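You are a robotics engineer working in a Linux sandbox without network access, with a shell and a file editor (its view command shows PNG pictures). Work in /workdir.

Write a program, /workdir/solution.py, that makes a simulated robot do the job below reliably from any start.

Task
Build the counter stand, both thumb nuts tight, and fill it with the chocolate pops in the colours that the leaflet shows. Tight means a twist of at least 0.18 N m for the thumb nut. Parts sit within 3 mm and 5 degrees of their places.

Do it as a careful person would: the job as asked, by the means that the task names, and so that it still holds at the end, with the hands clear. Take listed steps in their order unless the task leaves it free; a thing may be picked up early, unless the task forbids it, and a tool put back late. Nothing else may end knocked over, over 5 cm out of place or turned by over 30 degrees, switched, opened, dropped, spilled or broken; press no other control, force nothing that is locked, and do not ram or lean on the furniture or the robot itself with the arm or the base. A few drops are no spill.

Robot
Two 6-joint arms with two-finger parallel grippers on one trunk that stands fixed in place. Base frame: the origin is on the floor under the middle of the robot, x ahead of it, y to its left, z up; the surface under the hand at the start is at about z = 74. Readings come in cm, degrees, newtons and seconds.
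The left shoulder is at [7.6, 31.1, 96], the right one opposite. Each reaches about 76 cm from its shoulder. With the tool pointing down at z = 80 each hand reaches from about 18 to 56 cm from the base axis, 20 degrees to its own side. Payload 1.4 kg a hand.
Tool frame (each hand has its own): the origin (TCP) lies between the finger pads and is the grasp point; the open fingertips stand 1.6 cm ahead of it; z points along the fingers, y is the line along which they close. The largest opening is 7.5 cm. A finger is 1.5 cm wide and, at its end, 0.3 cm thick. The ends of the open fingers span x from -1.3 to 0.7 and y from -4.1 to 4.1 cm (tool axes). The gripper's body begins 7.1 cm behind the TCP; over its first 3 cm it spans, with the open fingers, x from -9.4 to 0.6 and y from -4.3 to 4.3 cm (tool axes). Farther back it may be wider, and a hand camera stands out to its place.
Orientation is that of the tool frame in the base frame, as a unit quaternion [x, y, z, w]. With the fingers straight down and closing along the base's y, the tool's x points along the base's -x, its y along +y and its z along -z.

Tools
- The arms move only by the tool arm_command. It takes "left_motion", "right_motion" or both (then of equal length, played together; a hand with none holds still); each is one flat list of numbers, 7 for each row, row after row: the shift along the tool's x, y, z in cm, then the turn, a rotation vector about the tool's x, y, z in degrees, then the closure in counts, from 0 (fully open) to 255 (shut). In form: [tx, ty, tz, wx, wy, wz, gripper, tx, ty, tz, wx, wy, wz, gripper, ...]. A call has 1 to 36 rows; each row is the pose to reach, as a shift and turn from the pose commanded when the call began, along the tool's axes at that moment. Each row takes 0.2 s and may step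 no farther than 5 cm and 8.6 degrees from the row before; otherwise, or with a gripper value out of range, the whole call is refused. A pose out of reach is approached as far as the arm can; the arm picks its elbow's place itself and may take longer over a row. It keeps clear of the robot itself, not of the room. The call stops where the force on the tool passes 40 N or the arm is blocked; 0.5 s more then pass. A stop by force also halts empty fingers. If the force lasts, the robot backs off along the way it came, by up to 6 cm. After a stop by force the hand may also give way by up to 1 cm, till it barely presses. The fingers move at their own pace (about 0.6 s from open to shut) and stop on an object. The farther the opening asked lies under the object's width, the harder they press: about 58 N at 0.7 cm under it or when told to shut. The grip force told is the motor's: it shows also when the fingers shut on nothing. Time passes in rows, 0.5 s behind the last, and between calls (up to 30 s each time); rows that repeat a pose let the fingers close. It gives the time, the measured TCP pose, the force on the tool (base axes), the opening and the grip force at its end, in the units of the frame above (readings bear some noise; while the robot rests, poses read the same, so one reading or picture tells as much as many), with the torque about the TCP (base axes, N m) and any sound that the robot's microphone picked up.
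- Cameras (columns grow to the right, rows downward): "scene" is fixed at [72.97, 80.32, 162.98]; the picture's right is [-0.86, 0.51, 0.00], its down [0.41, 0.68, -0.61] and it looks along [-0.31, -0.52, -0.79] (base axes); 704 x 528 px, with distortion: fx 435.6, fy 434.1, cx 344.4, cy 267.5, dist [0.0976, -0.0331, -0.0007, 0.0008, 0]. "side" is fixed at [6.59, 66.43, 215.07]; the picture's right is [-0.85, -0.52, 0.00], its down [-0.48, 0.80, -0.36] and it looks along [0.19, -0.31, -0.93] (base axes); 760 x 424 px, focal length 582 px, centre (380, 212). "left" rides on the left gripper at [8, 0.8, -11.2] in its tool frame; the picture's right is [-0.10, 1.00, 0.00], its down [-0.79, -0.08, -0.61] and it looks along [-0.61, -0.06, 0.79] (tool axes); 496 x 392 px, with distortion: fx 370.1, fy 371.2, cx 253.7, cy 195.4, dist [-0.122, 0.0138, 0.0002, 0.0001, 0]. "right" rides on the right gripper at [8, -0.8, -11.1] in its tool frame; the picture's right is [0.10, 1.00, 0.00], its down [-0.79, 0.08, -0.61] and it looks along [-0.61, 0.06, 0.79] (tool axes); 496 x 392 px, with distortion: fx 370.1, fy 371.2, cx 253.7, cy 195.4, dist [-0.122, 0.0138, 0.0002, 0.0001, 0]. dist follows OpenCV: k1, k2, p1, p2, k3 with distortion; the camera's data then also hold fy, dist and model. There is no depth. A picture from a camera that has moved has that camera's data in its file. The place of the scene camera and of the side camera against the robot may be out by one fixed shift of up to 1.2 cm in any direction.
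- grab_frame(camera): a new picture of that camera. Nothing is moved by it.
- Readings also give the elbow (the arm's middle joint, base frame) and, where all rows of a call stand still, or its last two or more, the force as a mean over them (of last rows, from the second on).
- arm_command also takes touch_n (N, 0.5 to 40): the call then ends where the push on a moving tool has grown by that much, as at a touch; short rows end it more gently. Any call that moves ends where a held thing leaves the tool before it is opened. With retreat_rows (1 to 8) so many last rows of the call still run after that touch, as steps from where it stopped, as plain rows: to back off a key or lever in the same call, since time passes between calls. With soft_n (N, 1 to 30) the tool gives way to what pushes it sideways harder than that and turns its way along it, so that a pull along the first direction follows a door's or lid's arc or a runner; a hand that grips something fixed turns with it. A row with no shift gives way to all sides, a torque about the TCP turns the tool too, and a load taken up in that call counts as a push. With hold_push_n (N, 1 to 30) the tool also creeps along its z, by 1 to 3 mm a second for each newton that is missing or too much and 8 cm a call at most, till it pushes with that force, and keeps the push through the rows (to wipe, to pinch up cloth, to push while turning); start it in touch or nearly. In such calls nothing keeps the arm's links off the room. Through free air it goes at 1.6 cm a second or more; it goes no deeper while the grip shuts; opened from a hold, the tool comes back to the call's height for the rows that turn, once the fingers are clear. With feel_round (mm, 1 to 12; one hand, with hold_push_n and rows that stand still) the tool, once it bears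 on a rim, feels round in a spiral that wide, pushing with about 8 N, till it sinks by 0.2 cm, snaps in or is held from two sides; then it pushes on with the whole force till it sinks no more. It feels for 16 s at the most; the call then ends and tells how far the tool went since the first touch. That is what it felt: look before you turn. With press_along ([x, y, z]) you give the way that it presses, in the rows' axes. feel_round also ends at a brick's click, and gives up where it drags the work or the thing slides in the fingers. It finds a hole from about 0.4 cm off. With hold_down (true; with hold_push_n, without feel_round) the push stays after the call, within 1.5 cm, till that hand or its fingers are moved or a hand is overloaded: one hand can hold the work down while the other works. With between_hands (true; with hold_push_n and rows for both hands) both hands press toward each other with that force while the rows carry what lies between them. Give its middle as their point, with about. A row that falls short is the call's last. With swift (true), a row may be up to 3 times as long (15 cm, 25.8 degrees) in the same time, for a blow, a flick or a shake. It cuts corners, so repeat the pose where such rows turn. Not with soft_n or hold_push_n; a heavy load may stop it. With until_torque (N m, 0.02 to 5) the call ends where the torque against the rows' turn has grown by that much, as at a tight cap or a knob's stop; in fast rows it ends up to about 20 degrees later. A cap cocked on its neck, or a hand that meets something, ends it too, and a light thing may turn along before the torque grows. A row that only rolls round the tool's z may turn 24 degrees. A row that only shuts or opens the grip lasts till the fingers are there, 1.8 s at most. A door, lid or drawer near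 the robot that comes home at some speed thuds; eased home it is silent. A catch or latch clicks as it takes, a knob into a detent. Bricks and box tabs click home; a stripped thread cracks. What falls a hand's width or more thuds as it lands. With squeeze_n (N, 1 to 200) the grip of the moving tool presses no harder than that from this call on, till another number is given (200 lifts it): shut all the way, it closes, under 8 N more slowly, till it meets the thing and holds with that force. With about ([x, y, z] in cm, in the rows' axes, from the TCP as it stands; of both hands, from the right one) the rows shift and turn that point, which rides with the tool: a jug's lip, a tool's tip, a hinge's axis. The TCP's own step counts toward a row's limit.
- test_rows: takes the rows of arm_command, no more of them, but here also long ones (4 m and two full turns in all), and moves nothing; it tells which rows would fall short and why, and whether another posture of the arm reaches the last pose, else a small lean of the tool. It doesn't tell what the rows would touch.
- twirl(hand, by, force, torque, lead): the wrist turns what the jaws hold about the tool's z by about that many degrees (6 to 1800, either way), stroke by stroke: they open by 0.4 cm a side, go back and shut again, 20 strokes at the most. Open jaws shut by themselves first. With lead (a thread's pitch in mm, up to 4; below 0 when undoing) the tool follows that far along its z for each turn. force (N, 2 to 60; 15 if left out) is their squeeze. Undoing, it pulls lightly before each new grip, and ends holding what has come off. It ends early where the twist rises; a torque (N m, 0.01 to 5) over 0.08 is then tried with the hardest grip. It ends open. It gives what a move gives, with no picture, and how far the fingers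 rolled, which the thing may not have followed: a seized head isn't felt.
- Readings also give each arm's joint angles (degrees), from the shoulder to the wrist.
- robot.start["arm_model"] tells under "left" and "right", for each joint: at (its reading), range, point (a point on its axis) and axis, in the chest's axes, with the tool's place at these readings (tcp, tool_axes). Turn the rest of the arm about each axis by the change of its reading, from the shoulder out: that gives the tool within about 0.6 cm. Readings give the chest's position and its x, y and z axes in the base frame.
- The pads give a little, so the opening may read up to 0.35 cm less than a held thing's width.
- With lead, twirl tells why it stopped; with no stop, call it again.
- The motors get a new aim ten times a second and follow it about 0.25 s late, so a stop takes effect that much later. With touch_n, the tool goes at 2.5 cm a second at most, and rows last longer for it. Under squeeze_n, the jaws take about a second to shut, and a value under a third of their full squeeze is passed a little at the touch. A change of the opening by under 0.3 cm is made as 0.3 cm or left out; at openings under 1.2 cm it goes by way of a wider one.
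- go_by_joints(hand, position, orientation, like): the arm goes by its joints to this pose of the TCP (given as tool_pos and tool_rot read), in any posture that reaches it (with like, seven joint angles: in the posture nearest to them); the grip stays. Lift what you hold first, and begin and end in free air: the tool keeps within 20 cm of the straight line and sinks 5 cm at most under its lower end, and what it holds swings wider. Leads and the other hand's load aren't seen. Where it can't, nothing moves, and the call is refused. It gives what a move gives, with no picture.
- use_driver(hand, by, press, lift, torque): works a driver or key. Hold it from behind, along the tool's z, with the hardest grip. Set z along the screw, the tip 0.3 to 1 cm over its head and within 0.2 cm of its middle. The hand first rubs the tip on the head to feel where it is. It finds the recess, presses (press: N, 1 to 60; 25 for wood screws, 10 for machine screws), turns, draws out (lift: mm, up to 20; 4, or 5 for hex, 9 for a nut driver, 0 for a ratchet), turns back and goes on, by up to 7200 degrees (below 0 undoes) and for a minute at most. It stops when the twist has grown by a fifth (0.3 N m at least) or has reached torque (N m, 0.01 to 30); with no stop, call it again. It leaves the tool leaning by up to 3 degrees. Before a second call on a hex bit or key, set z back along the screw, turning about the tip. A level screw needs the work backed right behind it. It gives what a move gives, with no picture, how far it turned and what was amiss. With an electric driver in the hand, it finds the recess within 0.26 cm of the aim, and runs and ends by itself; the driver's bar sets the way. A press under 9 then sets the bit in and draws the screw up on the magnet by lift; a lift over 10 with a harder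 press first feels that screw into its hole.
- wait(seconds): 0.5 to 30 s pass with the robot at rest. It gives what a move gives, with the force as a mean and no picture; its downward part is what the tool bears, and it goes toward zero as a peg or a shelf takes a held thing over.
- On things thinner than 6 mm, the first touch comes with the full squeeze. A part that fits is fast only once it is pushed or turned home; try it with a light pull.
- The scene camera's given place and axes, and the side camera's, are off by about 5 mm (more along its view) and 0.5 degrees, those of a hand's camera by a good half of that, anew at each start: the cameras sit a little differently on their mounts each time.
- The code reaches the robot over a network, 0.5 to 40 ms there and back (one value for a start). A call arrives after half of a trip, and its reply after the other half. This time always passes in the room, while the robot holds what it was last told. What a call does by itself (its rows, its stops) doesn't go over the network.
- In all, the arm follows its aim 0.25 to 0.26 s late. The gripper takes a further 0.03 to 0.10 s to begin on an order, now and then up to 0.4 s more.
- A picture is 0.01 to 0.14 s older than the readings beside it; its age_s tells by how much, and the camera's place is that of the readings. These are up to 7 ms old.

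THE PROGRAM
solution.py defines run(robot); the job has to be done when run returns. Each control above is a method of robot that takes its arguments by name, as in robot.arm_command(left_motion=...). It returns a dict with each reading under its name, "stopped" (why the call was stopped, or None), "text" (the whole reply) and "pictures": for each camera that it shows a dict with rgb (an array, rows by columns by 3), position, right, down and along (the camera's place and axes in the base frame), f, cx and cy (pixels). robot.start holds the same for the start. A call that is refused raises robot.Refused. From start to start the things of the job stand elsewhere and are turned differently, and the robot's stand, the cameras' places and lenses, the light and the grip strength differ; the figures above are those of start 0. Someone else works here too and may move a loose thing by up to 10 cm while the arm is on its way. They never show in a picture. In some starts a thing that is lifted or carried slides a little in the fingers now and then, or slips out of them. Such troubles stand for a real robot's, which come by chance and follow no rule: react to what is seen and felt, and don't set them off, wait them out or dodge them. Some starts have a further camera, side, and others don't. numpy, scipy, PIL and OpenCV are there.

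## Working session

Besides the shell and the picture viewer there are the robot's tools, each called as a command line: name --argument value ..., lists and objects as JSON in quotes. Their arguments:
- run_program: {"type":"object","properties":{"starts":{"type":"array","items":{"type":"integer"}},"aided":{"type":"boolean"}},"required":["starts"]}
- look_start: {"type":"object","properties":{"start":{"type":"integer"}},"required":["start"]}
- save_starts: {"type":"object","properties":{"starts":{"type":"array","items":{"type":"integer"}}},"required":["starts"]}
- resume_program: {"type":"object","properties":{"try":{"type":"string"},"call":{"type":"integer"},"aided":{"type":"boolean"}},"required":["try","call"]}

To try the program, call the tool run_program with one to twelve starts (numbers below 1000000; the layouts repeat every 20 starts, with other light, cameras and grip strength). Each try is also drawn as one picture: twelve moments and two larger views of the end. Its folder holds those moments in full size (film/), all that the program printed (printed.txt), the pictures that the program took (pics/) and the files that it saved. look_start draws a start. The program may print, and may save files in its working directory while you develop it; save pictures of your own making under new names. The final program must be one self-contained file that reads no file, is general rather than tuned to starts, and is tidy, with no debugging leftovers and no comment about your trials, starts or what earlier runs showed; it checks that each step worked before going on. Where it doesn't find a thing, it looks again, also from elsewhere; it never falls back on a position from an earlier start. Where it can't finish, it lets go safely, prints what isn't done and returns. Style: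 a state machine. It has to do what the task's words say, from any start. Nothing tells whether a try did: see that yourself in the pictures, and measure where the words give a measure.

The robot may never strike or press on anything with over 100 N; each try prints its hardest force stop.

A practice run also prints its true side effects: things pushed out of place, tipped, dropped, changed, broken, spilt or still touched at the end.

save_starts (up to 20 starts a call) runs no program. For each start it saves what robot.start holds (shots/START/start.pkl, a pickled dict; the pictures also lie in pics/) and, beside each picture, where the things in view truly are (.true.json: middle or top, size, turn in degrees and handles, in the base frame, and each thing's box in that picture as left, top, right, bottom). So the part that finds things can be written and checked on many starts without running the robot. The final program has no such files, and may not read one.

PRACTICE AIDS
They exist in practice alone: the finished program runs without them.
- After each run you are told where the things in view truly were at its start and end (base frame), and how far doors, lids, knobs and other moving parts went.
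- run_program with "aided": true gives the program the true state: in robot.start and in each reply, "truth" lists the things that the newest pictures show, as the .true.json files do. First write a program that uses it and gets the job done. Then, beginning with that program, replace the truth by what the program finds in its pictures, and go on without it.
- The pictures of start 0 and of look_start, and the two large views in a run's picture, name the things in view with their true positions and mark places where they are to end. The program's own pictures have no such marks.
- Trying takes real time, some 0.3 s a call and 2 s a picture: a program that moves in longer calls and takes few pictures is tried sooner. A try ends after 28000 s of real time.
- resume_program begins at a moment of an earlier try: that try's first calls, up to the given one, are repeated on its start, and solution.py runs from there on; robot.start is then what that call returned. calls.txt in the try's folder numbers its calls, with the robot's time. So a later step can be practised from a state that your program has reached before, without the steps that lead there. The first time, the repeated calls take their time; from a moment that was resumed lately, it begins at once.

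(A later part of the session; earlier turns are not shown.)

```bash
cd /workdir; cat src/p8.py
```

```text
# ---------------------------------------------------------------------------------- the machine

# A place on the stand: the kind that belongs there, its middle, and how deep it goes on or in.
Slot = namedtuple('Slot', 'kind x y z entry')
RODS = (ROD_Y, -ROD_Y)
FRAME = ([Slot('pillar', ROW_X, y, BASE_TOP + PILLAR_HEIGHT / 2, ROD_TOP - BASE_TOP) for y in RODS]
         + [Slot('shelf', ROW_X, 0, SHELF_TOP - SHELF_THICK / 2, ROD_TOP - SHELF_TOP + SHELF_THICK)]
         + [Slot('nut', ROW_X, y, SHELF_TOP + NUT_HEIGHT / 2, ROD_TOP - SHELF_TOP) for y in RODS])
SOCKETS = [(ROW_X, y, SHELF_TOP + STICK) for y in SHELF_ROW] + [(-ROW_X, y, BASE_TOP + STICK) for y in BASE_ROW]


PATIENCE = 6


class Job:
    """The state machine. Each state is a method that gives the next one; a setback leads to recover."""

    def __init__(self, robot):
        self.rig = Rig(robot)
        self.scene, self.planner = Scene(self.rig), Planner(self.rig)
        self.hands = Hands(self.rig, self.scene, self.planner)
        self.slots, self.done, self.endangered, self.setbacks = [], set(), [], Counter()
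        self.slot, self.thing, self.plan, self.resting = None, None, None, None

    def run(self, state):
        while state:
            try:
                state = state()
            except (Setback, self.rig.robot.Refused) as trouble:
                print('%s: %s' % (state.__name__, trouble))
                self.setbacks[self.slot] += 1
                state = self.recover if self.setbacks[self.slot] < PATIENCE + 4 else self.finish

    def place(self, slot):
        spins = np.array([0, 180.0]) if slot.kind == 'shelf' else ANY_SPIN
        return Place(self.scene.stand @ pose(p=slot[1:4]), slot.entry, spins)

    def finished_stand(self):
        return [solid for slot in self.slots for solid in solids_of(slot.kind, self.place(slot).pose)]

    def seen_at(self, slot, seat, pictures):
        """The thing that the pictures show at a slot, in the stand's frame, and whether it sits there well."""
        stand = self.scene.stand
        seen, merit = refit(pictures, slot.kind, stand @ seat, spread([2] * 3, [0.3] * 3), 10)
        thing = Thing(slot.kind, inv(stand) @ seen, merit)
        miss = (apply(thing.pose, PROBES[slot.kind]) - apply(seat, PROBES[slot.kind])) * [0.7, 0.7, 1]
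        return thing, merit > 0.15 and norm(miss).max() < 0.5 and angle_between(thing.pose[:3, 2], EZ) < 9

    def confirm(self, slot, seat, pictures):
        """Makes sure that a thing sits at its slot, with closer looks where the pictures leave doubt."""
        scene = self.scene
        scene.mounted[slot] = Thing(slot.kind, seat)
        for _ in range(4):
            if pictures and self.seen_at(slot, seat, pictures[-2:])[1]:
                return
            points = place_spheres(scene.stand @ seat, spheres_of(slot.kind))[:, :3]
            pictures = pictures + [scene.close_look(points, 20, scene.solids(slot), earlier=pictures)]
        del scene.mounted[slot]
        self.done.discard(slot)
        raise Setback('the %s does not sit in its place' % slot.kind)

    # ---- the states

    def start(self):
        for hand in HANDS:
            self.scene.measure_fingers(hand)
        self.scene.find_stand()
        for hand in HANDS:
            self.scene.calibrate(hand)
        return self.survey

    def survey(self):
        scene = self.scene
        scene.sweep(scene.cells())
        scene.take_stock()
        if not self.slots:
            pops = [Slot(flavour, *at, SOCKET) for flavour, at in zip(scene.read_leaflet(), SOCKETS)]
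            far = {slot: min(norm(self.place(slot).pose[:3, 3] - shoulder(hand)) for hand in HANDS) for slot in pops}
            self.slots = FRAME + sorted(pops, key=lambda slot: (-slot.x * scene.stand[0, 0], -far[slot]))
        fixed = solids_of('base', scene.stand) + [s for thing in scene.fixtures for s in thing.solids] + self.finished_stand()
        self.endangered = [thing for thing in scene.loose if thing.kind in FLAVOURS + ('nut',)
                           and not self.planner.can_take(thing, fixed)]
        return self.choose

    def choose(self):
        scene, planner = self.scene, self.planner
        waiting = [slot for slot in self.slots if slot not in self.done and (slot in FRAME or self.setbacks[slot] < PATIENCE)]
        if not waiting or self.setbacks[waiting[0]] >= PATIENCE:
            return self.check
        self.slot = slot = waiting[0]
        if slot in scene.mounted:
            return self.screw
        for thing in self.endangered:
            if thing in scene.loose and self.plan_relay(thing, [s for s in self.slots if s.kind == thing.kind][-1]):
                return self.pick
        things = [thing for thing in scene.loose if thing.kind == slot.kind]
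        if not things:
            raise Setback('no %s was found' % slot.kind)
        plans = [(planner.direct(thing, self.place(slot), scene.solids(thing)), thing) for thing in things]
        if any(plan for plan, _ in plans):
            self.plan, self.thing = max((pair for pair in plans if pair[0]), key=lambda pair: pair[0].merit)
            self.resting = None
            return self.pick
        if any(self.plan_relay(thing, slot) for thing in things):
            return self.pick
        raise Setback('no %s can be taken' % slot.kind)

    def plan_relay(self, thing, slot):
        solids = self.scene.solids(thing)
        holds = {hand: self.planner.takes(hand, thing, solids) for hand in HANDS}
        self.plan = self.planner.relay(holds, thing.kind, self.place(slot), self.scene.spots, solids, self.finished_stand())
        if self.plan:
            self.thing, self.resting = thing, Place(self.plan.target, 0.5, ANY_SPIN)
        return self.plan

    def pick(self):
        self.hands.pick(self.thing, self.plan)
        return self.set_down if self.resting else self.put

    def set_down(self):
        self.hands.set_down(self.resting)
        return self.choose

    def put(self):
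        hands, slot, hand = self.hands, self.slot, self.hands.hold.hand
        if hands.plan_put(self.place(slot)) is None:
            return self.put_aside
        seat = hands.insert(self.place(slot))
        hands.let_go()
        self.scene.mounted[slot] = Thing(slot.kind, seat)
        self.confirm(slot, seat, hands.look_at_work(hand))
        if slot.kind != 'nut':
            self.done.add(slot)
        return self.choose

    def put_aside(self):
        """Chooses where to set the held thing down, so as to take it anew."""
        scene, hold = self.scene, self.hands.hold
        holds = {hold.hand: (hold.grip[None], np.array([hold.width]), np.zeros(1))}
        plan = self.planner.relay(holds, hold.kind, self.place(self.slot), scene.spots, scene.solids(), self.finished_stand())
        self.resting = Place(plan.target, 0.5, ANY_SPIN) if plan else Place(hold.origin, 0.5, np.zeros(1))
        return self.set_down

    def screw(self):
        self.hands.screw(self.slot)
        self.done.add(self.slot)
        return self.choose

    def recover(self):
        """Draws back, finds the stand again, and goes on with what is held or looks over the table anew."""
        scene, hands = self.scene, self.hands
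        hands.free()
        if not self.slots and len(scene.calibration.sights) < 12:
            return self.start
        idle = [hand for hand in HANDS if not len(self.rig.load[hand])]
        for hand in idle:
            self.rig.set_gap(hand, SHUT)
        scene.calibration.new_place(4)
        scene.find_stand(idle)
        if hands.hold:
            return self.put_aside if self.resting or self.setbacks[self.slot] % 2 == 0 else self.put
        if self.slot in scene.mounted and self.slot not in self.done:
            self.confirm(self.slot, scene.mounted[self.slot].pose, [])
            if self.slot.kind != 'nut':
                self.done.add(self.slot)
            return self.choose
        scene.pictures = []
        return self.survey

    def check(self):
        """Looks over the finished stand."""
        scene, pictures = self.scene, []
        shown = [slot for slot in self.slots if slot in self.done and slot.kind != 'pillar']
        for hand in HANDS:
            self.rig.set_gap(hand, SHUT)
        for _ in range(2 * bool(shown)):
            points = apply(scene.stand, [slot[1:4] for slot in shown])
            pictures.append(scene.close_look(points + 2 * EZ, 28, [], earlier=pictures))
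        for self.slot in shown:
            self.confirm(self.slot, scene.mounted[self.slot].pose, pictures)
        return self.finish

    def finish(self):
        """Lets go, takes the arms away and tells what is not done."""
        hands = self.hands
        for step in (hands.free, hands.give_up, *[partial(self.rig.park, hand, self.scene.unexplored()) for hand in HANDS]):
            try:
                step()
            except (Setback, self.rig.robot.Refused) as trouble:
                print('finish: %s' % trouble)
        left = ['%s at y = %+.0f cm' % (slot.kind, slot.y) for slot in self.slots if slot not in self.done]
        print('Not done: ' + (', '.join(left) or 'the whole job') if left or not self.slots else 'The stand is built and filled.')


def run(robot):
    job = Job(robot)
    job.run(job.start)
```

resume_program --try "016_start101" --call 423 --aided true

```text
start 101: the program ran to its end; ended at 1189 s after 410 calls; force stops 0; side effects: pop rest tipped; picture: runs/017_start101/film.png
truly, at the start (base frame, cm): stand base middle [48.9, 12.3, 78.7], turned -87.0 degrees; stand shelf middle [34.6, 11.4, 76.6], turned -92.0 degrees; wooden pillar middle [63.1, 26.2, 76.5], turned 59.0 degrees; wooden pillar middle [43.1, -32.2, 76.5], turned 123.0 degrees; milk chocolate pop middle [31.3, 43.5, 74.9], turned -176.0 degrees; white chocolate pop middle [56.8, -11.0, 74.9], turned 146.0 degrees; ruby chocolate pop middle [33.7, -29.8, 74.9], turned -129.0 degrees; milk chocolate pop middle [58.7, 54.9, 74.9], turned -31.0 degrees; white chocolate pop middle [34.9, 31.8, 74.9], turned -109.0 degrees; ruby chocolate pop middle [35.8, -12.4, 74.9], turned 76.0 degrees; milk chocolate pop middle [61.1, 35.0,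 74.9], turned -80.0 degrees; white chocolate pop middle [63.3, 13.1, 74.9], turned -41.0 degrees; ruby chocolate pop middle [63.3, -1.4, 74.9], turned -70.0 degrees; thumb nut middle [41.1, 54.9, 74.8], turned -143.0 degrees; thumb nut middle [45.4, -9.3, 74.8], turned 123.0 degrees; drying block middle [46.5, 42.5, 75.3], turned -90.0 degrees
truly, at the end (base frame, cm): stand base middle [40.3, -8.6, 78.7], turned 19.0 degrees; stand shelf middle [38.8, -4.6, 82.6], turned -161.0 degrees; wooden pillar middle [27.1, -8.7, 78.7], turned 135.0 degrees; wooden pillar middle [50.7, -0.5, 78.7], turned -160.0 degrees; milk chocolate pop middle [31.3, 43.5, 74.9], turned -176.0 degrees; white chocolate pop middle [56.8, -11.1, 74.9], turned 147.0 degrees; ruby chocolate pop middle [33.7, -29.8, 74.9], turned -129.0 degrees; milk chocolate pop middle [58.7, 54.9, 74.9], turned -31.0 degrees; white chocolate pop middle [34.9, 31.8, 74.9], turned -109.0 degrees; ruby chocolate pop middle [38.8, -17.8, 74.9], turned 97.0 degrees; milk chocolate pop middle [61.1, 35.0, 74.9], turned -80.0 degrees; white chocolate pop middle [63.3, 13.1, 74.9], turned -41.0 degrees; ruby chocolate pop middle [63.3, -1.4, 74.9], turned -70.0 degrees; thumb nut middle [27.1, -8.7, 83.0], turned 167.0 degrees; thumb nut middle [50.7, -0.5, 83.6], turned 130.0 degrees; drying block middle [46.5, 42.5, 75.3], turned -90.0 degrees
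screw: the nut is not seen on its rod
recover: the base of the stand was not found
recover: the base of the stand was not found
recover: the base of the stand was not found
recover: the base of the stand was not found
recover: the base of the stand was not found
recover: the base of the stand was not found
recover: the base of the stand was not found
recover: the base of the stand was not found
recover: the base of the stand was not found
Not done: nut at y = -12 cm, ruby at y = +8 cm, milk at y = +3 cm, white at y = -3 cm, ruby at y = -8 cm, milk at y = +11 cm, white at y = +5 cm, ruby at y = +0 cm, milk at y = -5 cm, white at y = -11 cm
```

```bash
cd /workdir; cat src/p4.py src/p5.py
```

```text
# ---------------------------------------------------------------------------- room and clearance

# A box or, if round, a cylinder about z, with half sizes and grown by a radius.
Solid = namedtuple('Solid', 'pose half radius round')
FAR = 3.0


class Unknown(Solid):
    """Room that things not yet found may take."""


def block(T, half_x, half_y, low, high):
    return Solid(T @ pose(p=[0, 0, (low + high) / 2]), np.array([half_x, half_y, (high - low) / 2]), 0, False)


def post(T, x, y, radius, low, high):
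    return Solid(T @ pose(p=[x, y, (low + high) / 2]), np.array([radius, radius, (high - low) / 2]), 0, True)


def globe(centre, radius):
    return Solid(pose(p=centre), np.zeros(3), radius, False)


def solids_of(kind, T):
    if kind in FLAVOURS:
        return [globe(T[:3, 3], BALL + 0.05), post(T, 0, 0, STICK_RADIUS, -STICK, 0)]
    if kind in ROUND:
        radius, half = ROUND[kind]
        return [post(T, 0, 0, radius, -half, half)]
    if kind == 'shelf':
        return [block(T, 2, 14.8, -0.5, 0.5)] + [post(T, 0, y, 0.7, 0, 0.5 + SOCKET) for y in SHELF_ROW]
    if kind == 'base':
        return ([block(T, 7, 15, 0, BASE_TOP)] + [post(T, -ROW_X, y, 0.7, 0, BASE_TOP + SOCKET) for y in BASE_ROW]
                + [post(T, ROW_X, y, 0.4, 0, ROD_TOP) for y in (ROD_Y, -ROD_Y)])
    if kind == 'leaflet':
        return [block(T @ PAGE @ pose(p=10 * EX), 10, 21.2, -1, 30)]
    if kind == 'rest':
        return [block(T, 0.6, 9.6, 0, 1.2)] + [block(T @ pose(p=y * EY), 2.5, 0.6, 0, 1.2) for y in (9, -9)]
    return [block(T, 4.8, 12.5, 0, 2.6)]


def spheres_of(kind):
    """Spheres that cover a thing while it is carried, in its own frame."""
    if kind == 'shelf':
        return np.vstack([grid([-1.1, 1.1], np.linspace(-14, 14, 19), [0], [1.1]), vec(0, SHELF_ROW, 1.5, 1.1)])
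    if kind in FLAVOURS:
        return np.vstack([[0, 0, 0, BALL], vec(0, 0, np.linspace(-2, 0.3 - STICK, 6), 0.4)])
    return vec(0, 0, [-1.6, 0, 1.6], 1.45) if kind == 'pillar' else vec(0, 0, [0], 1.55)


class Thing:
    """Something on the table, and how well it was made out. A pop is whole if its stick was seen."""

    def __init__(self, kind, T, merit=1.0):
        self.kind, self.pose, self.merit, self.whole = kind, T, merit, True

    @property
    def point(self):
        return self.pose[:3, 3]

    @property
    def solids(self):
        return solids_of(self.kind, self.pose)


def clearance(spheres, solids, floor=TABLE):
    """The least distance, up to FAR, of each set of spheres (..., n, 4) from the solids and the table."""
    rows = spheres.reshape(-1, 4)
    least = np.minimum(rows[:, 2] - rows[:, 3] - floor, FAR)
    low, high = rows[:, :3].T - rows[:, 3] - FAR, rows[:, :3].T + rows[:, 3] + FAR
    lowest, highest = low.min(1, initial=np.inf), high.max(1, initial=-np.inf)
    for solid in solids:
        centre, extent = solid.pose[:3, 3], np.abs(solid.pose[:3, :3]) @ solid.half + solid.radius
        if (centre + extent < lowest).any() or (centre - extent > highest).any():
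            continue
        near = np.flatnonzero(low[2] < centre[2] + extent[2])
        for axis in (1, 0):
            near = near[(low[axis, near] < centre[axis] + extent[axis]) & (high[axis, near] > centre[axis] - extent[axis])]
        local = np.abs((rows[near, :3] - centre) @ solid.pose[:3, :3])
        out = vec(norm(local[:, :2]), local[:, 2]) - solid.half[1:] if solid.round else local - solid.half
        distance = norm(np.maximum(out, 0)) + np.minimum(out.max(1), 0) - solid.radius - rows[near, 3]
        least[near] = np.minimum(least[near], distance)
    return least.reshape(spheres.shape[:-1]).min(-1)


def distance(point, solids):
    return clearance(np.append(point, 0)[None], solids, 0)


def in_sight(eyes, points, solids, spare=0.2):
    """Which eyes (n x 3) have a free line to which points (m x 3)."""
    steps = np.array([0.8, 1.3, 1.9, 2.6, 3.4, 4.3, 5.3, 6.4, 7.6, 9, 10.5, 12, 14, 16, 18, 20, 23, 26])
    lines = eyes[:, None] - points
    probes = points[:, None] + unit(lines)[:, :, None] * np.minimum(steps, norm(lines)[..., None])[..., None]
    return clearance(np.concatenate([probes, np.full(probes.shape[:-1] + (1,), spare)], -1), solids, 0) > 0


def place_spheres(T, spheres):
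    centres = apply(T, spheres[:, :3])
    return np.concatenate([centres, np.broadcast_to(spheres[:, 3:], centres.shape[:-1] + (1,))], -1)


def finger_spheres(gap):
    rows = [(1.44, 0.16, -0.5, 0.52, 3), (0.8, 0.21, -0.95, 0.5, 3), (0, 0.27, -1.5, 0.45, 4),
            (-1, 0.35, -2.2, 0.4, 4), (-2.2, 0.52, -2.9, 0.2, 4), (-3.6, 0.8, -4.6, -0.1, 4), (-5.9, 1.2, -9.2, -0.4, 6)]
    return np.vstack([vec(np.linspace(back, front, count), side * (gap / 2 + radius), z, radius)
                      for z, radius, back, front, count in rows for side in (1, -1)])


PALM_SPHERES = np.vstack([
    grid(np.linspace(-8.3, -0.5, 4), np.linspace(-3.3, 3.3, 4), [-8.2], [1.4]),
    vec(-4.4, 0, [-11, -14, -17], 3.2), [[-8, 0, -10, 2.2]], vec([0.5, 2.2, 3.9, 5.6], 0, -12, 0.9)])
ROBOT_BODY = [block(flat(-2, 0), 18, 46, 6, 16), post(flat(-8, 0), 0, 0, 5, 0, 75), block(flat(-2, 0), 14, 14, 55, 80)]


def hand_spheres(hand, gap):
    camera = np.append(apply(camera_mount(hand), [0, 0, -1]), 1.8)
    return np.vstack([finger_spheres(gap), PALM_SPHERES, camera])


def link_spheres(hand, q):
    """Spheres over the upper arm (the first four), the forearm and the wrist."""
    frames = joint_frames(hand, q)
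    return np.concatenate([
        place_spheres(frames[1], vec(0, 0, [0, 8, 16, 24], 4.8)),
        place_spheres(frames[2], vec([3, 9, 15, 20, 24.5], 0, 6, 4.2)),
        place_spheres(frames[3], vec([4, 7.4, 7.4], 0, [3, 4.5, 0], [3.5, 3.8, 3.5]))], -2)


# ------------------------------------------------------------------------------ driving the arms

OPEN, SHUT, NO_LOAD = 7.5, 0.4, np.zeros((0, 4))
PARKED = {hand: np.array([55.0 * SIDE[hand], -25, 15, 65, 0, 0]) for hand in HANDS}


def closure(gap):
    """The gripper count that leaves this opening."""
    return int(np.clip(round(253 - gap / 0.0301), 0, 255)) if 0 < gap < OPEN else 255 * (gap <= 0)


def straight(A, B, step=0.5):
    """Poses on the straight way from A to B, both included."""
    twist = twist_to(A, B)
    count = int(max(norm(twist[3:]), norm(twist[:3]) / 3) / step) + 2
    return twisted(A, np.linspace(0, 1, count)[:, None] * twist)


def joint_line(stops, step=2.5):
    parts = [np.linspace(a, b, int(np.abs(b - a).max() / step) + 2)[1:] for a, b in zip(stops, stops[1:])]
    return np.vstack([stops[0]] + parts)


def effort(a, b):
    """About how many seconds it takes from one posture to another."""
    return norm((b - a) * [1.3, 1.2, 1.2, 0.8, 1, 1]) / 45


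class Rig:
    """The two arms and their cameras, spoken to in true poses."""

    def __init__(self, robot):
        self.robot, self.reply, self.calibration = robot, robot.start, Calibration()
        self.aim = {hand: self.read_pose(hand) for hand in HANDS}
        self.grip = {hand: closure(self.gap(hand) + 0.1) for hand in HANDS}
        self.load = {hand: NO_LOAD for hand in HANDS}
        self.lenses, self.rested = {}, True

    def read_pose(self, hand):
        return pose(Rotation.from_quat(self.reply[hand + '_tool_rot']).as_matrix(), self.reply[hand + '_tool_pos'])

    def q(self, hand):
        return inverse(hand, self.read_pose(hand))[0]

    def tool(self, hand):
        return self.calibration.tool(hand, self.q(hand))

    def posture(self, hand, T):
        return self.calibration.joints(hand, T)[0]

    def gap(self, hand):
        return self.reply[hand + '_finger_gap']

    def twist(self, hand):
        """The torque on the tool about the upright."""
        return self.reply[hand + '_moment'][2]

    def spheres(self, hand, q=None, gap=None, load=None):
        """Spheres over an arm and what it holds; by default as it stands now."""
        q = self.q(hand) if q is None else q
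        own = [hand_spheres(hand, self.gap(hand) if gap is None else gap), self.load[hand] if load is None else load]
        return np.concatenate([link_spheres(hand, q), place_spheres(self.calibration.tool(hand, q), np.vstack(own))], -2)

    def arm_solids(self, hand, spare=1.5):
        """An arm as an obstacle to the other one."""
        coarse = np.vstack([vec([0, -1.5, -2, -7, -2, -7], [0, 0, 3, 3, -3, -3], [0, -3, -7, -7, -7, -7], 3.5),
                            [[-4.4, 0, -13, 4], [8.5, 0, -12, 2], [3.5, 0, -12, 2]], self.load[hand]])
        spheres = np.vstack([link_spheres(hand, self.q(hand)), place_spheres(self.tool(hand), coarse)])
        return [globe(s[:3], s[3] + spare) for s in spheres]

    def room(self, hand, q, solids, gap=None, load=None):
        """The clearance of postures from the solids, the robot's body and the own upper arm."""
        spheres = self.spheres(hand, q, gap, load)
        own = norm(spheres[..., :3, None, :3] - spheres[..., None, 12:, :3]) - 5.5 - spheres[..., None, 12:, 3]
        return np.minimum(clearance(spheres[..., 2:, :], solids + ROBOT_BODY), own.min((-1, -2)))

    def send(self, hand, poses, **options):
        """Plays poses, as the arm reads them, one in each row. Tells whether all were played."""
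        for first in range(0, len(poses), 36):
            batch = poses[first:first + 36]
            steps = inv(self.aim[hand]) @ batch
            rows = np.column_stack([steps[:, :3, 3], rotvec(steps[:, :3, :3]), np.full(len(batch), self.grip[hand])])
            self.reply = self.robot.arm_command(**{hand + '_motion': rows.ravel().tolist()}, **options)
            self.aim[hand], self.rested = batch[-1], False
            if self.reply['stopped']:
                self.aim[hand] = self.read_pose(hand)
                return False
        return True

    def follow(self, hand, path, pace=1.0, **options):
        """Moves through a dense path of postures at a share of the top speed, easing in and out."""
        poses = np.concatenate([self.aim[hand][None], forward(hand, path)])
        twists = twist_to(poses[:-1], poses[1:])
        swings = np.abs(np.diff(inverse(hand, poses)[0][:, :4], axis=0)).max(1)
        spans = np.max([norm(twists[:, 3:]) / 4.6, norm(twists[:, :3]) / 8, swings / 7], 0) + 1e-9
        marks = np.append(0, np.cumsum(spans))
        speed = np.ones(1)
        while len(speed) < 2 or speed.sum() * pace < marks[-1]:
            rows = np.arange(len(speed) + 1)
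            speed = np.minimum(1, 0.3 * (1 + np.minimum(rows, rows[::-1])))
        wanted = np.cumsum(speed) / speed.sum() * marks[-1]
        at = np.minimum(np.searchsorted(marks, wanted) - 1, len(spans) - 1)
        return self.send(hand, twisted(poses[at], twists[at] * ((wanted - marks[at]) / spans[at])[:, None]), **options)

    def resync(self, hand):
        """In free air, takes the arm's aim to be where the arm is."""
        self.aim[hand] = self.read_pose(hand)

    def aimed(self, hand):
        """The true pose that the arm is aiming at."""
        return self.calibration.tool(hand, inverse(hand, self.aim[hand])[0])

    def trace(self, hand, poses, pace=0.4, **options):
        return self.follow(hand, self.calibration.joints(hand, poses)[0], pace, **options)

    def slide(self, hand, T, pace=0.4, **options):
        """Moves the aim in a straight line to the true pose T."""
        return self.trace(hand, straight(self.aimed(hand), T)[1:], pace, **options)

    def settle(self, hand, T, points, tolerance, tries=8):
        """In free air, nudges the arm until the given points of the tool lie as they do at T."""
        for attempt in range(tries + 1):
            now = self.tool(hand)
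            miss = norm((apply(now, points) - apply(T, points)) * [1, 1, 0.4]).max()
            if miss < tolerance or attempt == tries:
                return miss
            self.resync(hand)
            self.slide(hand, twisted(now, twist_to(now, T) * (1 if attempt == 0 else 0.7)), 0.3)

    def set_gap(self, hand, gap, squeeze=200):
        self.grip[hand] = closure(gap)
        self.send(hand, self.aim[hand][None], squeeze_n=squeeze)
        return self.gap(hand)

    def route(self, hand, goal, solids):
        """A dense free path of postures from the present one to the goal, or None."""
        start = self.q(hand)
        groups = [[solid for solid in solids if isinstance(solid, Unknown) == unknown] for unknown in (False, True)]
        groups = [(group, self.room(hand, np.array([start, goal]), group)) for group in groups if group]

        def raised(q):
            T = self.calibration.tool(hand, q)
            inward = unit((shoulder(hand) - T[:3, 3]) * [1, 1, 0])
            shifts = np.array([up * EZ + back * inward for up in (4, 9, 16) for back in (0, 4, 10)])
            options, margin = self.calibration.joints(hand, shifted(T, shifts))
            return [[]] + [[option] for option in options[margin > 0]]

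        middles = RNG.uniform([-25, -35, -35, 0, -30, -30], [25, 25, 35, 85, 30, 30], (12, 6))
        middles[:, [0, 5]] += (start + goal)[[0, 5]] / 2
        middles = [[]] + [[q] for q in np.clip(middles, JOINT_LOW + 3, JOINT_HIGH - 3)]
        routes = [[start] + a + m + b + [goal] for a in raised(start) for m in middles for b in raised(goal)]
        routes.sort(key=lambda stops: sum(effort(a, b) + 0.2 for a, b in zip(stops, stops[1:])))
        tips, known = self.calibration.tool(hand, np.array([start, goal]))[:, :3, 3], {}

        def spare(a, b):
            """The least clearance on a leg, apart from what is owed to the tightness of the ends."""
            key = a.tobytes() + b.tobytes()
            if key not in known:
                path = joint_line([a, b], 1.8)
                away = norm(self.calibration.tool(hand, path)[:, None, :3, 3] - tips)
                rooms = [(self.room(hand, path, group), (ends - 0.15 + 0.2 * away).min(1)) for group, ends in groups]
                known[key] = min(room[room < owed].min(initial=FAR) for room, owed in rooms)
            return known[key]

        for needed in (1.8, 0.7):
            for stops in routes:
                if all(spare(a, b) > needed for a, b in zip(stops, stops[1:])):
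                    return joint_line(stops)
        return None

    def reach(self, hand, goal, solids, pace=1.0):
        """Goes to a posture through free air, if there is a way; the other arm makes room if it has to."""
        other = OTHER[hand]
        blocked = clearance(self.spheres(hand, goal), self.arm_solids(other), 0) < 0.5
        path = None if blocked else self.route(hand, goal, solids + self.arm_solids(other))
        if path is None and not len(self.load[other]) and effort(self.q(other), PARKED[other]) > 0.2:
            if self.go_along(other, self.route(other, PARKED[other], solids + self.arm_solids(hand))):
                path = self.route(hand, goal, solids + self.arm_solids(other))
        return self.go_along(hand, path, pace)

    def travel(self, hand, goal, solids, pace=1.0):
        if not self.reach(hand, goal, solids, pace):
            raise Setback('no free way for the %s arm' % hand)

    def park(self, hand, solids):
        if effort(self.q(hand), PARKED[hand]) > 0.2:
            self.travel(hand, PARKED[hand], solids)

    def go_along(self, hand, path, pace=1.0):
        if path is None:
            return False
        self.resync(hand)
        if not self.follow(hand, path[1:], pace):
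            raise Setback('the %s arm was stopped: %s' % (hand, self.reply['stopped']))
        return True

    def rest(self):
        """Lets the arms come to rest, if they have just moved."""
        if not self.rested:
            self.reply, self.rested = self.robot.wait(seconds=0.5), True

    def picture(self, hand):
        self.rest()
        data = self.robot.grab_frame(camera=hand)['pictures'][hand]
        lens = self.lenses.setdefault(hand, Lens(data))
        lens.learn_table(data['rgb'])
        q, model = self.q(hand), self.calibration
        picture = Picture(data['rgb'], lens, hand, q, self.gap(hand), model.camera(hand, q), model.camera_doubt(hand, q))
        picture.blockers = self.spheres(OTHER[hand], load=NO_LOAD)
        return picture

    def viewpoints(self, hand, target, near, far, lowest=25, count=3000):
        """Random postures in which the camera has the target in the free top of its picture."""
        rise = np.arcsin(RNG.uniform(np.sin(np.radians(lowest)), 1, count))
        back = heading(RNG.uniform(0, 360, count)) * np.cos(rise)[:, None] + EZ * np.sin(rise)[:, None]
        cameras = along(target + back * RNG.uniform(near, far, (count, 1)), -back, RNG.normal(size=(count, 3)))
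        cameras = cameras @ pose(rot(vec(RNG.uniform(-17, -11, count), RNG.uniform(-10, 10, count), 0)))
        q, margin = self.calibration.joints(hand, cameras @ inv(self.calibration.lens(hand)))
        easy = (margin > 4) & (np.abs(q[:, 0]) < 78)
        return q[easy], cameras[easy]


# ------------------------------------------------------------------------------------ planning

# A place for a thing: its pose there, from how high above it the thing is lowered, and the turns
# about its axis with which it may sit there.
Place = namedtuple('Place', 'pose entry spins')
Plan = namedtuple('Plan', 'hand grip width target merit')

ANY_SPIN = np.arange(0, 360, 10.0)
TILTS = np.concatenate([np.arange(-42, 43, 7.0), np.outer([-1, 1], [47, 50, 52, 54, 56, 59, 65]).ravel()])
SPARE_GAP, RELEASE_GAP, BACK_OFF, HOVER = 1.3, 0.8, 4.0, 2.0
STROKE_STEP, LEAN = 5.0, 12


def pinches(centres, closings, width, floor, lift, penalty=0.0, pad=(0, 0, 0.7)):
    """Tool poses that pinch at centres along closing directions, at all tilts about these directions.

    The tool rises by up to lift to keep its tips above the floor. Gives poses, widths and penalties.
    """
    centres, y = (np.repeat(v, len(TILTS), 0) for v in np.broadcast_arrays(centres, closings))
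    down = unit(y * y[:, 2:] - EZ)
    z = (rot(y * np.resize(TILTS, len(y))[:, None]) @ down[..., None])[..., 0]
    tools = along(centres, z, np.cross(y, z)) @ pose(p=-np.array(pad))
    tips = np.vstack([finger_corners(side, width + SPARE_GAP)[0] for side in (1, -1)])
    rise = np.maximum(floor - apply(tools, tips)[..., 2].min(1), 0) / -down[:, 2]
    keep = rise <= lift
    return shifted(tools, -down * rise[:, None])[keep], np.full(keep.sum(), width), (penalty + 3 * rise)[keep]


def leaning(directions, angle):
    return np.vstack([unit(directions + sign * np.tan(np.radians(angle)) * EZ) for sign in (1, -1)])


def pop_grips(T):
    ball, axis, around = T[:3, 3], T[:3, 2], heading(ANY_SPIN)
    sets = [pinches(ball, y[np.abs(y @ axis) < 0.66], 2 * BALL, TABLE + 0.3, 0.3, penalty, (0, 0, pad))
            for y, penalty, pad in ((around, 0, 0.7), (leaning(around, 8), 0.5, 0.7), (leaning(around, 15), 6, 1.1))]
    across = unit(np.cross(axis, EZ)) * [[1], [-1]] if abs(axis[2]) < 0.9 else around @ T[:3, :3].T
    for down in (2.8, 3.6, 4.6):
        tools, widths, penalties = pinches(ball - down * axis, across, 2 * STICK_RADIUS, TABLE + 0.25, 0.6, 5 + down)
        free = clearance(place_spheres(tools, finger_spheres(2 * STICK_RADIUS)), [globe(ball, BALL)], 0) > 0.3
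        sets.append((tools[free], widths[free], penalties[free]))
    return sets


def shelf_grips(T):
    across = heading(ANY_SPIN) @ T[:3, :3].T
    return [pinches(apply(T, [0, 0, 0.2]), across[[0, 18]], 4.0, max(T[2, 3] - 0.5, TABLE + 0.3), 0.25)] + [
        pinches(apply(T, [0, y, 1.6]), across, 1.4, T[2, 3] + 0.8, 0.4, 12) for y in SHELF_ROW[1:3]]


def round_grips(T, radius, half):
    axis, across = T[:3, 2], heading(ANY_SPIN) @ T[:3, :3].T
    level, centre = across[np.abs(across[:, 2]) < 0.2], T[:3, 3] + (half / 2 - 0.15) * axis * np.round(axis[2])
    floor = max(T[2, 3] - (half if abs(axis[2]) > 0.5 else radius), TABLE) + 0.28
    return [pinches(centre, level, 2 * radius, floor, 0.55),
            pinches(centre, level, 2 * radius, floor, 0.3, 12, (-0.2, 0, 1.35)),
            pinches(centre, leaning(level, 13), 2 * radius, floor, 0.7, 17, (-0.2, 0, 1.35))]


def grips(thing):
    """The ways to grip a thing: tool poses, gripped widths and penalties."""
    if thing.kind in ROUND:
        sets = round_grips(thing.pose, *ROUND[thing.kind])
    else:
        sets = (shelf_grips if thing.kind == 'shelf' else pop_grips)(thing.pose)
    return [np.concatenate(column) for column in zip(*sets)]


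def ease(margin):
    """The merit of a posture with this leeway."""
    return np.where(margin > 1, 10 * np.tanh(margin / 14), -np.inf)


class Planner:
    """Chooses grips, hands and resting places that keep clear of everything."""

    def __init__(self, rig):
        self.rig, self.joints = rig, rig.calibration.joints

    def tightness(self, hand, tools, gap, solids):
        """The merit of the clearance that the arm has through each row of tool poses."""
        q = self.joints(hand, tools)[0]
        room = np.empty(len(tools))
        for width in np.unique(gap):
            chosen = np.broadcast_to(gap, room.shape) == width
            room[chosen] = self.rig.room(hand, q[chosen], solids, width, NO_LOAD).min(1)
        return np.where(room > 0.2, 12 * np.minimum(room, 0.7), -np.inf)

    def takes(self, hand, thing, solids):
        """The grips with which a hand can take a thing, as its poses in the tool's frame, widths and merits."""
        tools, widths, penalties = grips(thing)
        ways = np.stack([tools, tools @ pose(p=-1.3 * EZ), tools @ pose(p=-2.6 * EZ), tools @ pose(p=-BACK_OFF * EZ),
                         shifted(tools, 2.5 * EZ)], 1)
        merits = ease(self.joints(hand, ways)[1].min(1)) - penalties
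        fit = np.isfinite(merits)
        merits[fit] += self.tightness(hand, ways[fit], widths[fit] + SPARE_GAP, solids + thing.solids)
        fit = np.isfinite(merits)
        return inv(tools[fit]) @ thing.pose, widths[fit], merits[fit]

    def puts(self, hand, held, widths, merits, place, solids):
        """The best plan to put a thing at a place, for its poses in the tool's frame; or None."""
        targets = place.pose @ pose(rot(vec(0, 0, place.spins)))
        tools = (targets[None] @ inv(held)[:, None]).reshape(-1, 4, 4)
        which, spin = np.divmod(np.arange(len(tools)), len(targets))
        within = self.joints(hand, tools)[1] > 1
        tools, which, spin = tools[within], which[within], spin[within]
        ways = np.stack([tools, tools @ pose(p=-1.7 * EZ), tools @ pose(p=-3.4 * EZ),
                         shifted(tools, place.entry / 2 * EZ), shifted(tools, (place.entry + 2.5) * EZ)], 1)
        totals = merits[which] + 1.5 * ease(self.joints(hand, ways)[1].min(1)) - LEAN * (1 + tools[:, 2, 2])
        order = np.argsort(-totals + RNG.uniform(0, 2, len(totals)))[:np.isfinite(totals).sum()]
        best = None
        for first in range(0, min(len(order), 3000), 150):
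            batch = order[first:first + 150]
            if best and best.merit > totals[batch].max() + 6:
                break
            final = totals[batch] + self.tightness(hand, ways[batch], widths[which[batch]] + RELEASE_GAP, solids)
            k = batch[final.argmax()]
            if final.max() > (best.merit if best else -np.inf):
                best = Plan(hand, held[which[k]], widths[which[k]], targets[spin[k]], final.max())
        return best

    def direct(self, thing, place, solids, later=()):
        """The best plan to take a thing and put it at a place in one grip; or None."""
        plans = []
        for hand in HANDS:
            held, widths, merits = self.takes(hand, thing, solids + list(later))
            plans.append(len(held) and self.puts(hand, held, widths, merits, place, solids))
        return max(filter(None, plans), key=lambda plan: plan.merit, default=None)

    def can_take(self, thing, solids):
        return any(len(self.takes(hand, thing, solids)[0]) for hand in HANDS)

    def resting_places(self, kind, spots, solids):
        """Random places at which a small thing could be set down with room all round it."""
        for spot in RNG.permutation(spots):
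            if kind in FLAVOURS:
                T = along(spot + BALL * EZ, -lying(RNG.uniform(-75, 75)))
            else:
                T = pose(p=spot + ROUND[kind][1] * EZ)
            spheres = place_spheres(T, spheres_of(kind))
            if clearance(spheres, solids, 0) > 2.4 and norm((spots - spheres[-1, :3])[:, :2]).min() < 1.5:
                yield Place(T, 0.5, ANY_SPIN)

    def relay(self, holds, kind, place, spots, solids, later):
        """The best plan to set a thing down where it can be taken to its place, with the solids that stand later.

        The holds are, by hand, the thing's poses in the tool's frame with widths and merits.
        """
        plans = []
        for tried, rest in enumerate(self.resting_places(kind, spots, solids) if kind != 'shelf' else []):
            if tried > 150 or tried > 25 and sum(plan.merit > 0 for plan in plans) > 5:
                break
            firsts = [self.puts(hand, *(column[np.argsort(-hold[2])[:120]] for column in hold), rest, solids)
                      for hand, hold in holds.items() if len(hold[0])]
            first = max(filter(None, firsts), key=lambda plan: plan.merit, default=None)
            if first:
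                second = self.direct(Thing(kind, rest.pose), place, solids, later)
                plans.append(first._replace(merit=0.3 * first.merit + (second.merit if second else -60)))
        return max(plans, key=lambda plan: plan.merit, default=None)

    def stroke(self, centre, solids):
        """The hand, the first tool pose and the angle of a long clockwise stroke about a seated nut."""
        tools = pinches(centre + 0.1 * EZ, EY[None], NUT_WIDTH, centre[2] - NUT_HEIGHT / 2 + 0.3, 0.55, pad=(-0.2, 0, 0.9))[0]
        arcs = turned(tools[:, None], vec(0, 0, -np.arange(0, 720, STROKE_STEP)), centre)
        best = (0,)
        for hand in HANDS:
            q, margin = self.joints(hand, arcs)
            free = (margin > 5) & (self.joints(hand, arcs @ pose(p=-BACK_OFF * EZ))[1] > 1)
            free[free] = self.rig.room(hand, q[free], solids, NUT_WIDTH + SPARE_GAP, NO_LOAD) > 0.2
            for arc, runs in zip(arcs, (ndimage.label(row)[0] for row in free)):
                run = arc[runs == 1 + np.bincount(runs, minlength=2)[1:].argmax()]
                span = min((len(run) - 1) * STROKE_STEP, 220)
                merit = span * (1 - angle_between(arc[0, :3, 2], -EZ) / 120)
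                best = (merit, hand, run[0], span) if merit > best[0] else best
        if best[0] < 20:
            raise Setback('no hand has room to turn the nut')
        return best[1:]
```

```bash
cd /workdir/runs/017_start101; ls | head -5; grep -v '   slide' dbg.txt | cut -c1-220 | head -150
```

```text
calls.txt
d0428_left.jpg
d0428_right.jpg
d0444_left.jpg
d0444_right.jpg
[423 696s] STATE put ('nut', 4.2, -12.5)
[427 703s]  cam left reach 8 412 473 [ 0.09  0.08  0.1  -0.01  0.04 -0.05]
[428 703s]  cam right reach 8 128 221 [ 0.14  0.1   0.26 -0.05  0.14  0.06]
[428 703s]  refit nut [-0.05  0.24 -0.02 -0.04  0.15  0.06] 0.67
[428 703s]  MEAS [  3.97 -12.4   13.18] 0.3 TRUE (array([  3.92, -12.33,  13.1 ]), 2, 153.0)
[438 713s] LOWER nut 0.08 mouth 0.50 [-0.23  0.51  0.26 -0.11 -0.06 -0.08] [  4.31 -12.44   9.78] 0.6 TRUE (array([  4.22, -12.43,   9.7 ]), 0, 153.0)
[440 715s]   gap right (np.float64(3.5999999999999996),) 3.60 0.10
[443 718s]  cam left reach 17 370 441 [ 0.07  0.07 -0.18 -0.04  0.06 -0.05]
[444 718s]  cam right reach 9 151 205 [ 0.01  0.09  0.    0.05 -0.08  0.11]
[444 718s]  refit nut [-0.74  1.32  0.19 -0.04 -0.08  0.16] 0.71
[444 718s] SEEN nut [-0.04 -0.08  0.16] tilt 1.5 0.71 True TRUE (array([  4.22, -12.43,   9.7 ]), 0, 153.0)
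[444 718s] STATE screw ('nut', 4.2, -12.5)
[446 724s]   gap left (4.1,) 4.06 0.00
[449 728s]  cam left reach 22 211 256 [-0.05  0.19  0.03  0.07 -0.02  0.03]
[449 728s]  refit nut [-0.76  0.85 -0.01  0.04 -0.07  0.13] 0.86
[449 728s]  NUT 0.83 (array([  4.22, -12.43,   9.7 ]), 0, 153.0)
[453 733s]   gap left (0, 40) 2.82 38.80
[454 736s]   turn [-0.38 -0.49 -0.78  0.07 -0.12 -0.08] F [-0.  0.  4.] Mz 0.06 gap 2.82 39.20
[455 739s]   turn [-0.44 -0.18 -1.08 -0.04 -0.34 -0.11] F [ 0. -0.  1.] Mz 0.05 gap 2.82 38.60
[456 744s]   turn [-0.66  0.17 -0.99 -0.22 -0.3  -0.09] F [-2.  1. -2.] Mz 0.04 gap 2.82 39.50
[456 744s]  WIND False left 130.00 tilt 35
[457 745s]   gap left (4.1,) 4.02 0.10
[460 751s]  cam left reach 22 152 201 [-0.01  0.1  -0.04 -0.05  0.02  0.06]
[460 751s]  refit nut [-0.26  0.48  0.36  0.03 -0.08 -0.02] 0.59
[460 751s]  NUT 0.81 (array([  4.32, -12.53,   9.7 ]), 0, 24.0)
[462 753s]   gap left (0, 40) 2.76 38.90
[463 757s]   turn [-0.12  0.4  -0.92  0.01  0.01 -0.3 ] F [-0.  0.  1.] Mz 0.04 gap 2.76 38.40
[464 760s]   turn [ 0.5   0.19 -1.24  0.04  0.03 -0.26] F [ 1.  1. -1.] Mz 0.05 gap 2.76 37.90
[465 763s]   turn [ 0.22  0.   -0.24 -0.    0.08 -0.3 ] F [ 1. -0.  1.] Mz 0.03 gap 2.74 37.50
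[465 763s]  WIND False left 130.00 tilt 35
[466 764s]   gap left (4.1,) 4.04 0.10
[469 770s]  cam left reach 22 155 200 [-0.01  0.1  -0.05  0.05  0.02  0.05]
[469 770s]  refit nut [-0.34  1.06 -0.24  0.02 -0.07 -0.04] 0.56
[469 770s]  NUT 0.78 (array([  4.22, -12.53,   9.7 ]), 0, -102.0)
[471 772s]   gap left (0, 40) 2.79 37.30
[472 775s]   turn [-0.02 -0.   -0.94 -0.06 -0.05 -0.23] F [-2.  2.  3.] Mz 0.03 gap 2.79 37.50
[473 778s]   turn [ 0.    0.   -0.75  0.03  0.08 -0.26] F [-0.  2.  1.] Mz 0.04 gap 2.79 37.20
[474 781s]   turn [-0.19 -0.08 -0.74 -0.04  0.07 -0.2 ] F [-4.  2.  0.] Mz 0.05 gap 2.79 37.40
[474 781s]  WIND False left 130.00 tilt 35
[475 783s]   gap left (4.1,) 3.99 44.90
[476 788s] TEXT ['heard: thud']
[478 789s]  cam left reach 22 2 202 [-0.    0.01 -0.27 -0.2  -0.02 -0.01]
[478 789s]  refit nut [ 0.8   4.61  0.05 -0.01 -0.01 -0.37] 0.41
[478 789s]  NUT 0.40 (array([  4.24, -12.52,   9.6 ]), 0, -122.0)
[481 793s]   gap left (0, 40) 2.59 36.70
[482 796s]   turn [ 1.33  1.19 -0.67 -0.46  0.83 -0.18] F [ 2. -1. -0.] Mz 0.02 gap 2.56 35.30
[483 799s]   turn [ 2.03 -0.17  0.72  0.59  1.4  -0.15] F [-3. -1.  1.] Mz 0.08 gap 2.54 33.60
[484 802s]   turn [ 1.91 -3.18  1.08  1.77  1.61 -0.18] F [-6. -0.  1.] Mz 0.13 gap 2.50 31.60
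[484 802s]  WIND False left 130.00 tilt 35
[485 803s]   gap left (4.1,) 4.12 1.00
[488 809s]  cam left reach 21 2 165 [-0.02 -0.05  1.07  1.33 -1.3   0.04]
[488 809s]  refit nut [ 0.44 -0.22 -0.01 -0.   -0.   -0.26] 0.10
[488 809s] PRINT screw: the nut is not seen on its rod
[488 809s] STATE recover ('nut', 4.2, -12.5)
[490 811s]   gap left (0.4,) 0.42 0.00
[491 812s]   gap right (0.4,) 0.40 0.00
[494 816s]  cam left reach 22 23 220 [ -0.04  -0.01 -12.48   1.45   6.26   0.01]
[497 820s]  cam right reach 22 41 376 [  0.07  -0.06 -10.77  -6.12   4.44   0.04]
[497 820s]  cam right reach 22 110 439 [-0.69 -0.25  1.19  2.19  2.21 -1.88]
[500 823s]  cam right reach 8 0 129 [ 0. -0. -0.  0.  0.  0.]
[500 823s]  cam right reach 22 97 397 [-0.63 -0.22  0.86  2.53  1.77 -0.79]
[503 826s]  cam left reach 7 2 432 [-0.07 -0.02 -0.05  0.   -0.05  0.02]
[506 829s]  cam right reach 8 1 156 [ 0.01 -0.    0.    0.    0.01  0.  ]
[506 829s]  cam right reach 22 22 426 [-0.08 -0.25  1.33  2.86  1.42 -0.42]
[509 832s]  cam right reach 8 1 141 [ 0.    0.01  0.   -0.    0.   -0.  ]
[509 832s]  cam right reach 22 77 453 [-0.19 -0.29  0.99  2.34  0.63 -0.83]
[512 835s]  cam right reach 8 0 430 [-0. -0. -0.  0.  0.  0.]
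[512 835s]  cam right reach 22 84 281 [-0.02 -0.08  1.11  1.03  0.5   0.24]
[515 839s]  cam right reach 8 0 166 [-0.03  0.   -0.02 -0.   -0.02 -0.  ]
[515 839s]  cam right reach 22 68 425 [-0.1   0.06  0.54  1.02  0.77 -0.2 ]
[518 842s]  cam right reach 8 0 218 [ 0. -0.  0.  0.  0.  0.]
[518 842s]  cam right reach 22 115 414 [0.   0.03 1.22 0.63 0.06 0.03]
[521 845s]  cam left reach 8 0 374 [ 0.    0.01 -0.   -0.01 -0.   -0.  ]
[524 848s]  cam right reach 8 0 164 [-0.  0. -0.  0.  0.  0.]
[524 848s]  cam right reach 22 73 381 [0.11 0.25 2.73 2.12 0.15 0.33]
[527 851s]  cam right reach 8 0 122 [ 0.01 -0.11 -0.03  0.06  0.    0.02]
[527 851s]  cam right reach 22 74 381 [-0.39 -0.38  0.83  2.46  1.45 -0.68]
[527 851s] PRINT recover: the base of the stand was not found
[527 851s] STATE recover ('nut', 4.2, -12.5)
[528 852s]   gap left (0.4,) 0.42 0.00
[529 852s]   gap right (0.4,) 0.40 0.10
[532 855s]  cam left reach 22 21 198 [ -0.01   0.01 -12.9    2.07   6.17   0.  ]
[535 858s]  cam right reach 22 46 332 [-0.07  0.01  9.09  2.43 -3.83 -0.06]
[535 858s]  cam right reach 22 84 365 [-0.85  0.39 -0.49  2.36  1.68 -3.77]
[538 861s]  cam right reach 8 0 126 [-0.  0. -0.  0.  0.  0.]
[538 861s]  cam right reach 22 75 460 [-0.37 -0.1   1.5   1.98  0.64 -1.13]
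[541 864s]  cam left reach 7 2 421 [ 0.01  0.    0.01 -0.    0.01 -0.  ]
[544 866s]  cam right reach 8 1 93 [-0.01 -0.01 -0.01  0.01 -0.    0.  ]
[547 870s]  cam right reach 8 10 87 [ 0.02 -0.61 -0.31  0.29 -0.02  0.09]
[547 870s]  cam right reach 22 107 440 [-1.64  0.23  2.31  2.87  2.15 -3.73]
[550 873s]  cam right reach 8 0 435 [0. 0. 0. 0. 0. 0.]
[550 873s]  cam right reach 22 98 345 [ 0.34 -0.29  0.93 -0.13 -0.72  1.1 ]
[553 877s]  cam right reach 8 0 184 [ 0.   -0.03 -0.01  0.01 -0.    0.01]
[553 877s]  cam right reach 22 107 406 [-0.92  0.58  1.38  2.67  2.01 -3.82]
[556 880s]  cam right reach 8 8 123 [-0.22 -0.79 -0.46  0.38 -0.1   0.03]
[556 880s]  cam right reach 22 79 474 [-0.67  0.13  1.66  1.76  1.   -1.47]
[559 883s]  cam left reach 8 6 359 [-0.04  0.04 -0.05 -0.02 -0.03  0.  ]
[562 885s]  cam right reach 8 0 127 [ 0. -0.  0.  0.  0.  0.]
[562 885s]  cam right reach 22 54 408 [-0.11 -0.52  0.82  2.35  1.58 -0.95]
[565 888s]  cam right reach 8 0 133 [-0.  0. -0.  0.  0.  0.]
[565 888s]  cam right reach 22 86 362 [-1.05  0.72  0.23  2.68  2.03 -3.81]
[565 888s] PRINT recover: the base of the stand was not found
[565 888s] STATE recover ('nut', 4.2, -12.5)
[566 889s]   gap left (0.4,) 0.42 0.10
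[567 890s]   gap right (0.4,) 0.40 0.10
[570 892s]  cam left reach 22 26 392 [-0.01 -0.03 -1.25  1.17 -1.12  0.02]
[573 895s]  cam right reach 22 29 387 [  0.07  -0.04 -15.74  -7.32   5.55   0.04]
[573 895s]  cam right reach 22 86 468 [-0.54  0.04  1.03  2.41 -1.02 -0.96]
[576 898s]  cam right reach 8 0 153 [ 0. -0. -0.  0.  0.  0.]
[576 898s]  cam right reach 22 78 467 [-0.53 -0.05  1.2   1.62  0.93 -1.33]
[579 903s]  cam right reach 8 0 440 [ 0.02 -0.09 -0.03  0.04  0.    0.02]
[582 907s]  cam right reach 8 0 132 [ 0.   -0.04 -0.01  0.02  0.    0.01]
[582 907s]  cam right reach 22 93 410 [-0.31  0.33  0.98  1.37  0.01 -1.25]
[585 910s]  cam right reach 8 1 111 [ 0.03 -0.23 -0.06  0.09 -0.    0.06]
[585 910s]  cam right reach 22 90 390 [-0.83  1.05  2.76  3.33  1.07 -3.74]
[588 913s]  cam left reach 8 0 262 [-0.  0. -0.  0.  0.  0.]
[591 917s]  cam right reach 8 0 442 [ 0.  0. -0.  0.  0.  0.]
[594 921s]  cam right reach 8 0 185 [ 0.   -0.04 -0.01  0.02  0.    0.01]
[594 921s]  cam right reach 22 83 390 [ 0.02 -0.02  1.01  0.63 -0.23 -0.08]
[597 924s]  cam left reach 8 0 42 [0. 0. 0. 0. 0. 0.]
[600 928s]  cam left reach 8 0 247 [ 0. -0.  0.  0.  0.  0.]
[603 931s]  cam left reach 8 0 274 [0. 0. 0. 0. 0. 0.]
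[603 931s] PRINT recover: the base of the stand was not found
[603 931s] STATE recover ('nut', 4.2, -12.5)
[604 932s]   gap left (0.4,) 0.42 0.10
[605 933s]   gap right (0.4,) 0.40 0.10
[608 936s]  cam left reach 22 29 238 [-0.02  0.   -9.52  2.26  7.59  0.01]
[611 939s]  cam right reach 22 51 366 [ -0.03   0.01 -12.24  -5.83   1.74  -0.02]
[611 939s]  cam right reach 22 94 421 [-1.58 -0.44  1.21  1.87  3.23 -3.98]
[614 943s]  cam right reach 8 0 195 [ 0. -0. -0.  0.  0.  0.]
[614 943s]  cam right reach 22 100 417 [-0.61  0.44  1.3   2.59  1.83 -3.77]
[617 946s]  cam left reach 8 0 432 [0. 0. 0. 0. 0. 0.]
[620 950s]  cam right reach 8 2 299 [-0.03 -0.11 -0.05  0.03 -0.03  0.02]
[620 950s]  cam right reach 22 85 324 [-0.04 -0.02  1.95 -1.09  0.74 -0.21]
[623 954s]  cam right reach 8 0 136 [ 0.01 -0.04 -0.01  0.01 -0.    0.01]
[623 954s]  cam right reach 22 98 399 [-1.35  0.97  2.3   2.98  1.32 -3.37]
[626 957s]  cam left reach 8 0 228 [0. 0. 0. 0. 0. 0.]
[629 961s]  cam right reach 8 35 313 [-0.16 -0.38 -0.28  0.23 -0.09 -0.01]
[632 964s]  cam right reach 8 0 296 [ 0. -0.  0.  0.  0.  0.]
[635 968s]  cam right reach 8 0 495 [0. 0. 0. 0. 0. 0.]
[635 968s]  cam right reach 22 41 269 [ 0.08 -0.23 -0.12 -0.33 -0.98  0.58]
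[638 972s]  cam right reach 8 1 128 [-0.07 -0.   -0.04 -0.   -0.05 -0.  ]
[638 972s]  cam right reach 22 46 419 [ 0.11  0.21 -1.81  2.31  1.63 -0.79]
[641 975s]  cam right reach 8 0 235 [-0.03  0.   -0.02 -0.   -0.02 -0.  ]
[641 975s]  cam right reach 22 125 413 [-0.06  0.11  1.37  0.4   0.08 -0.17]
[641 975s] PRINT recover: the base of the stand was not found
[641 975s] STATE recover ('nut', 4.2, -12.5)
[642 976s]   gap left (0.4,) 0.42 0.10
[643 977s]   gap right (0.4,) 0.40 0.00
[646 980s]  cam left reach 22 32 435 [-0.01  0.01  7.45 -1.13 -1.53  0.  ]
```

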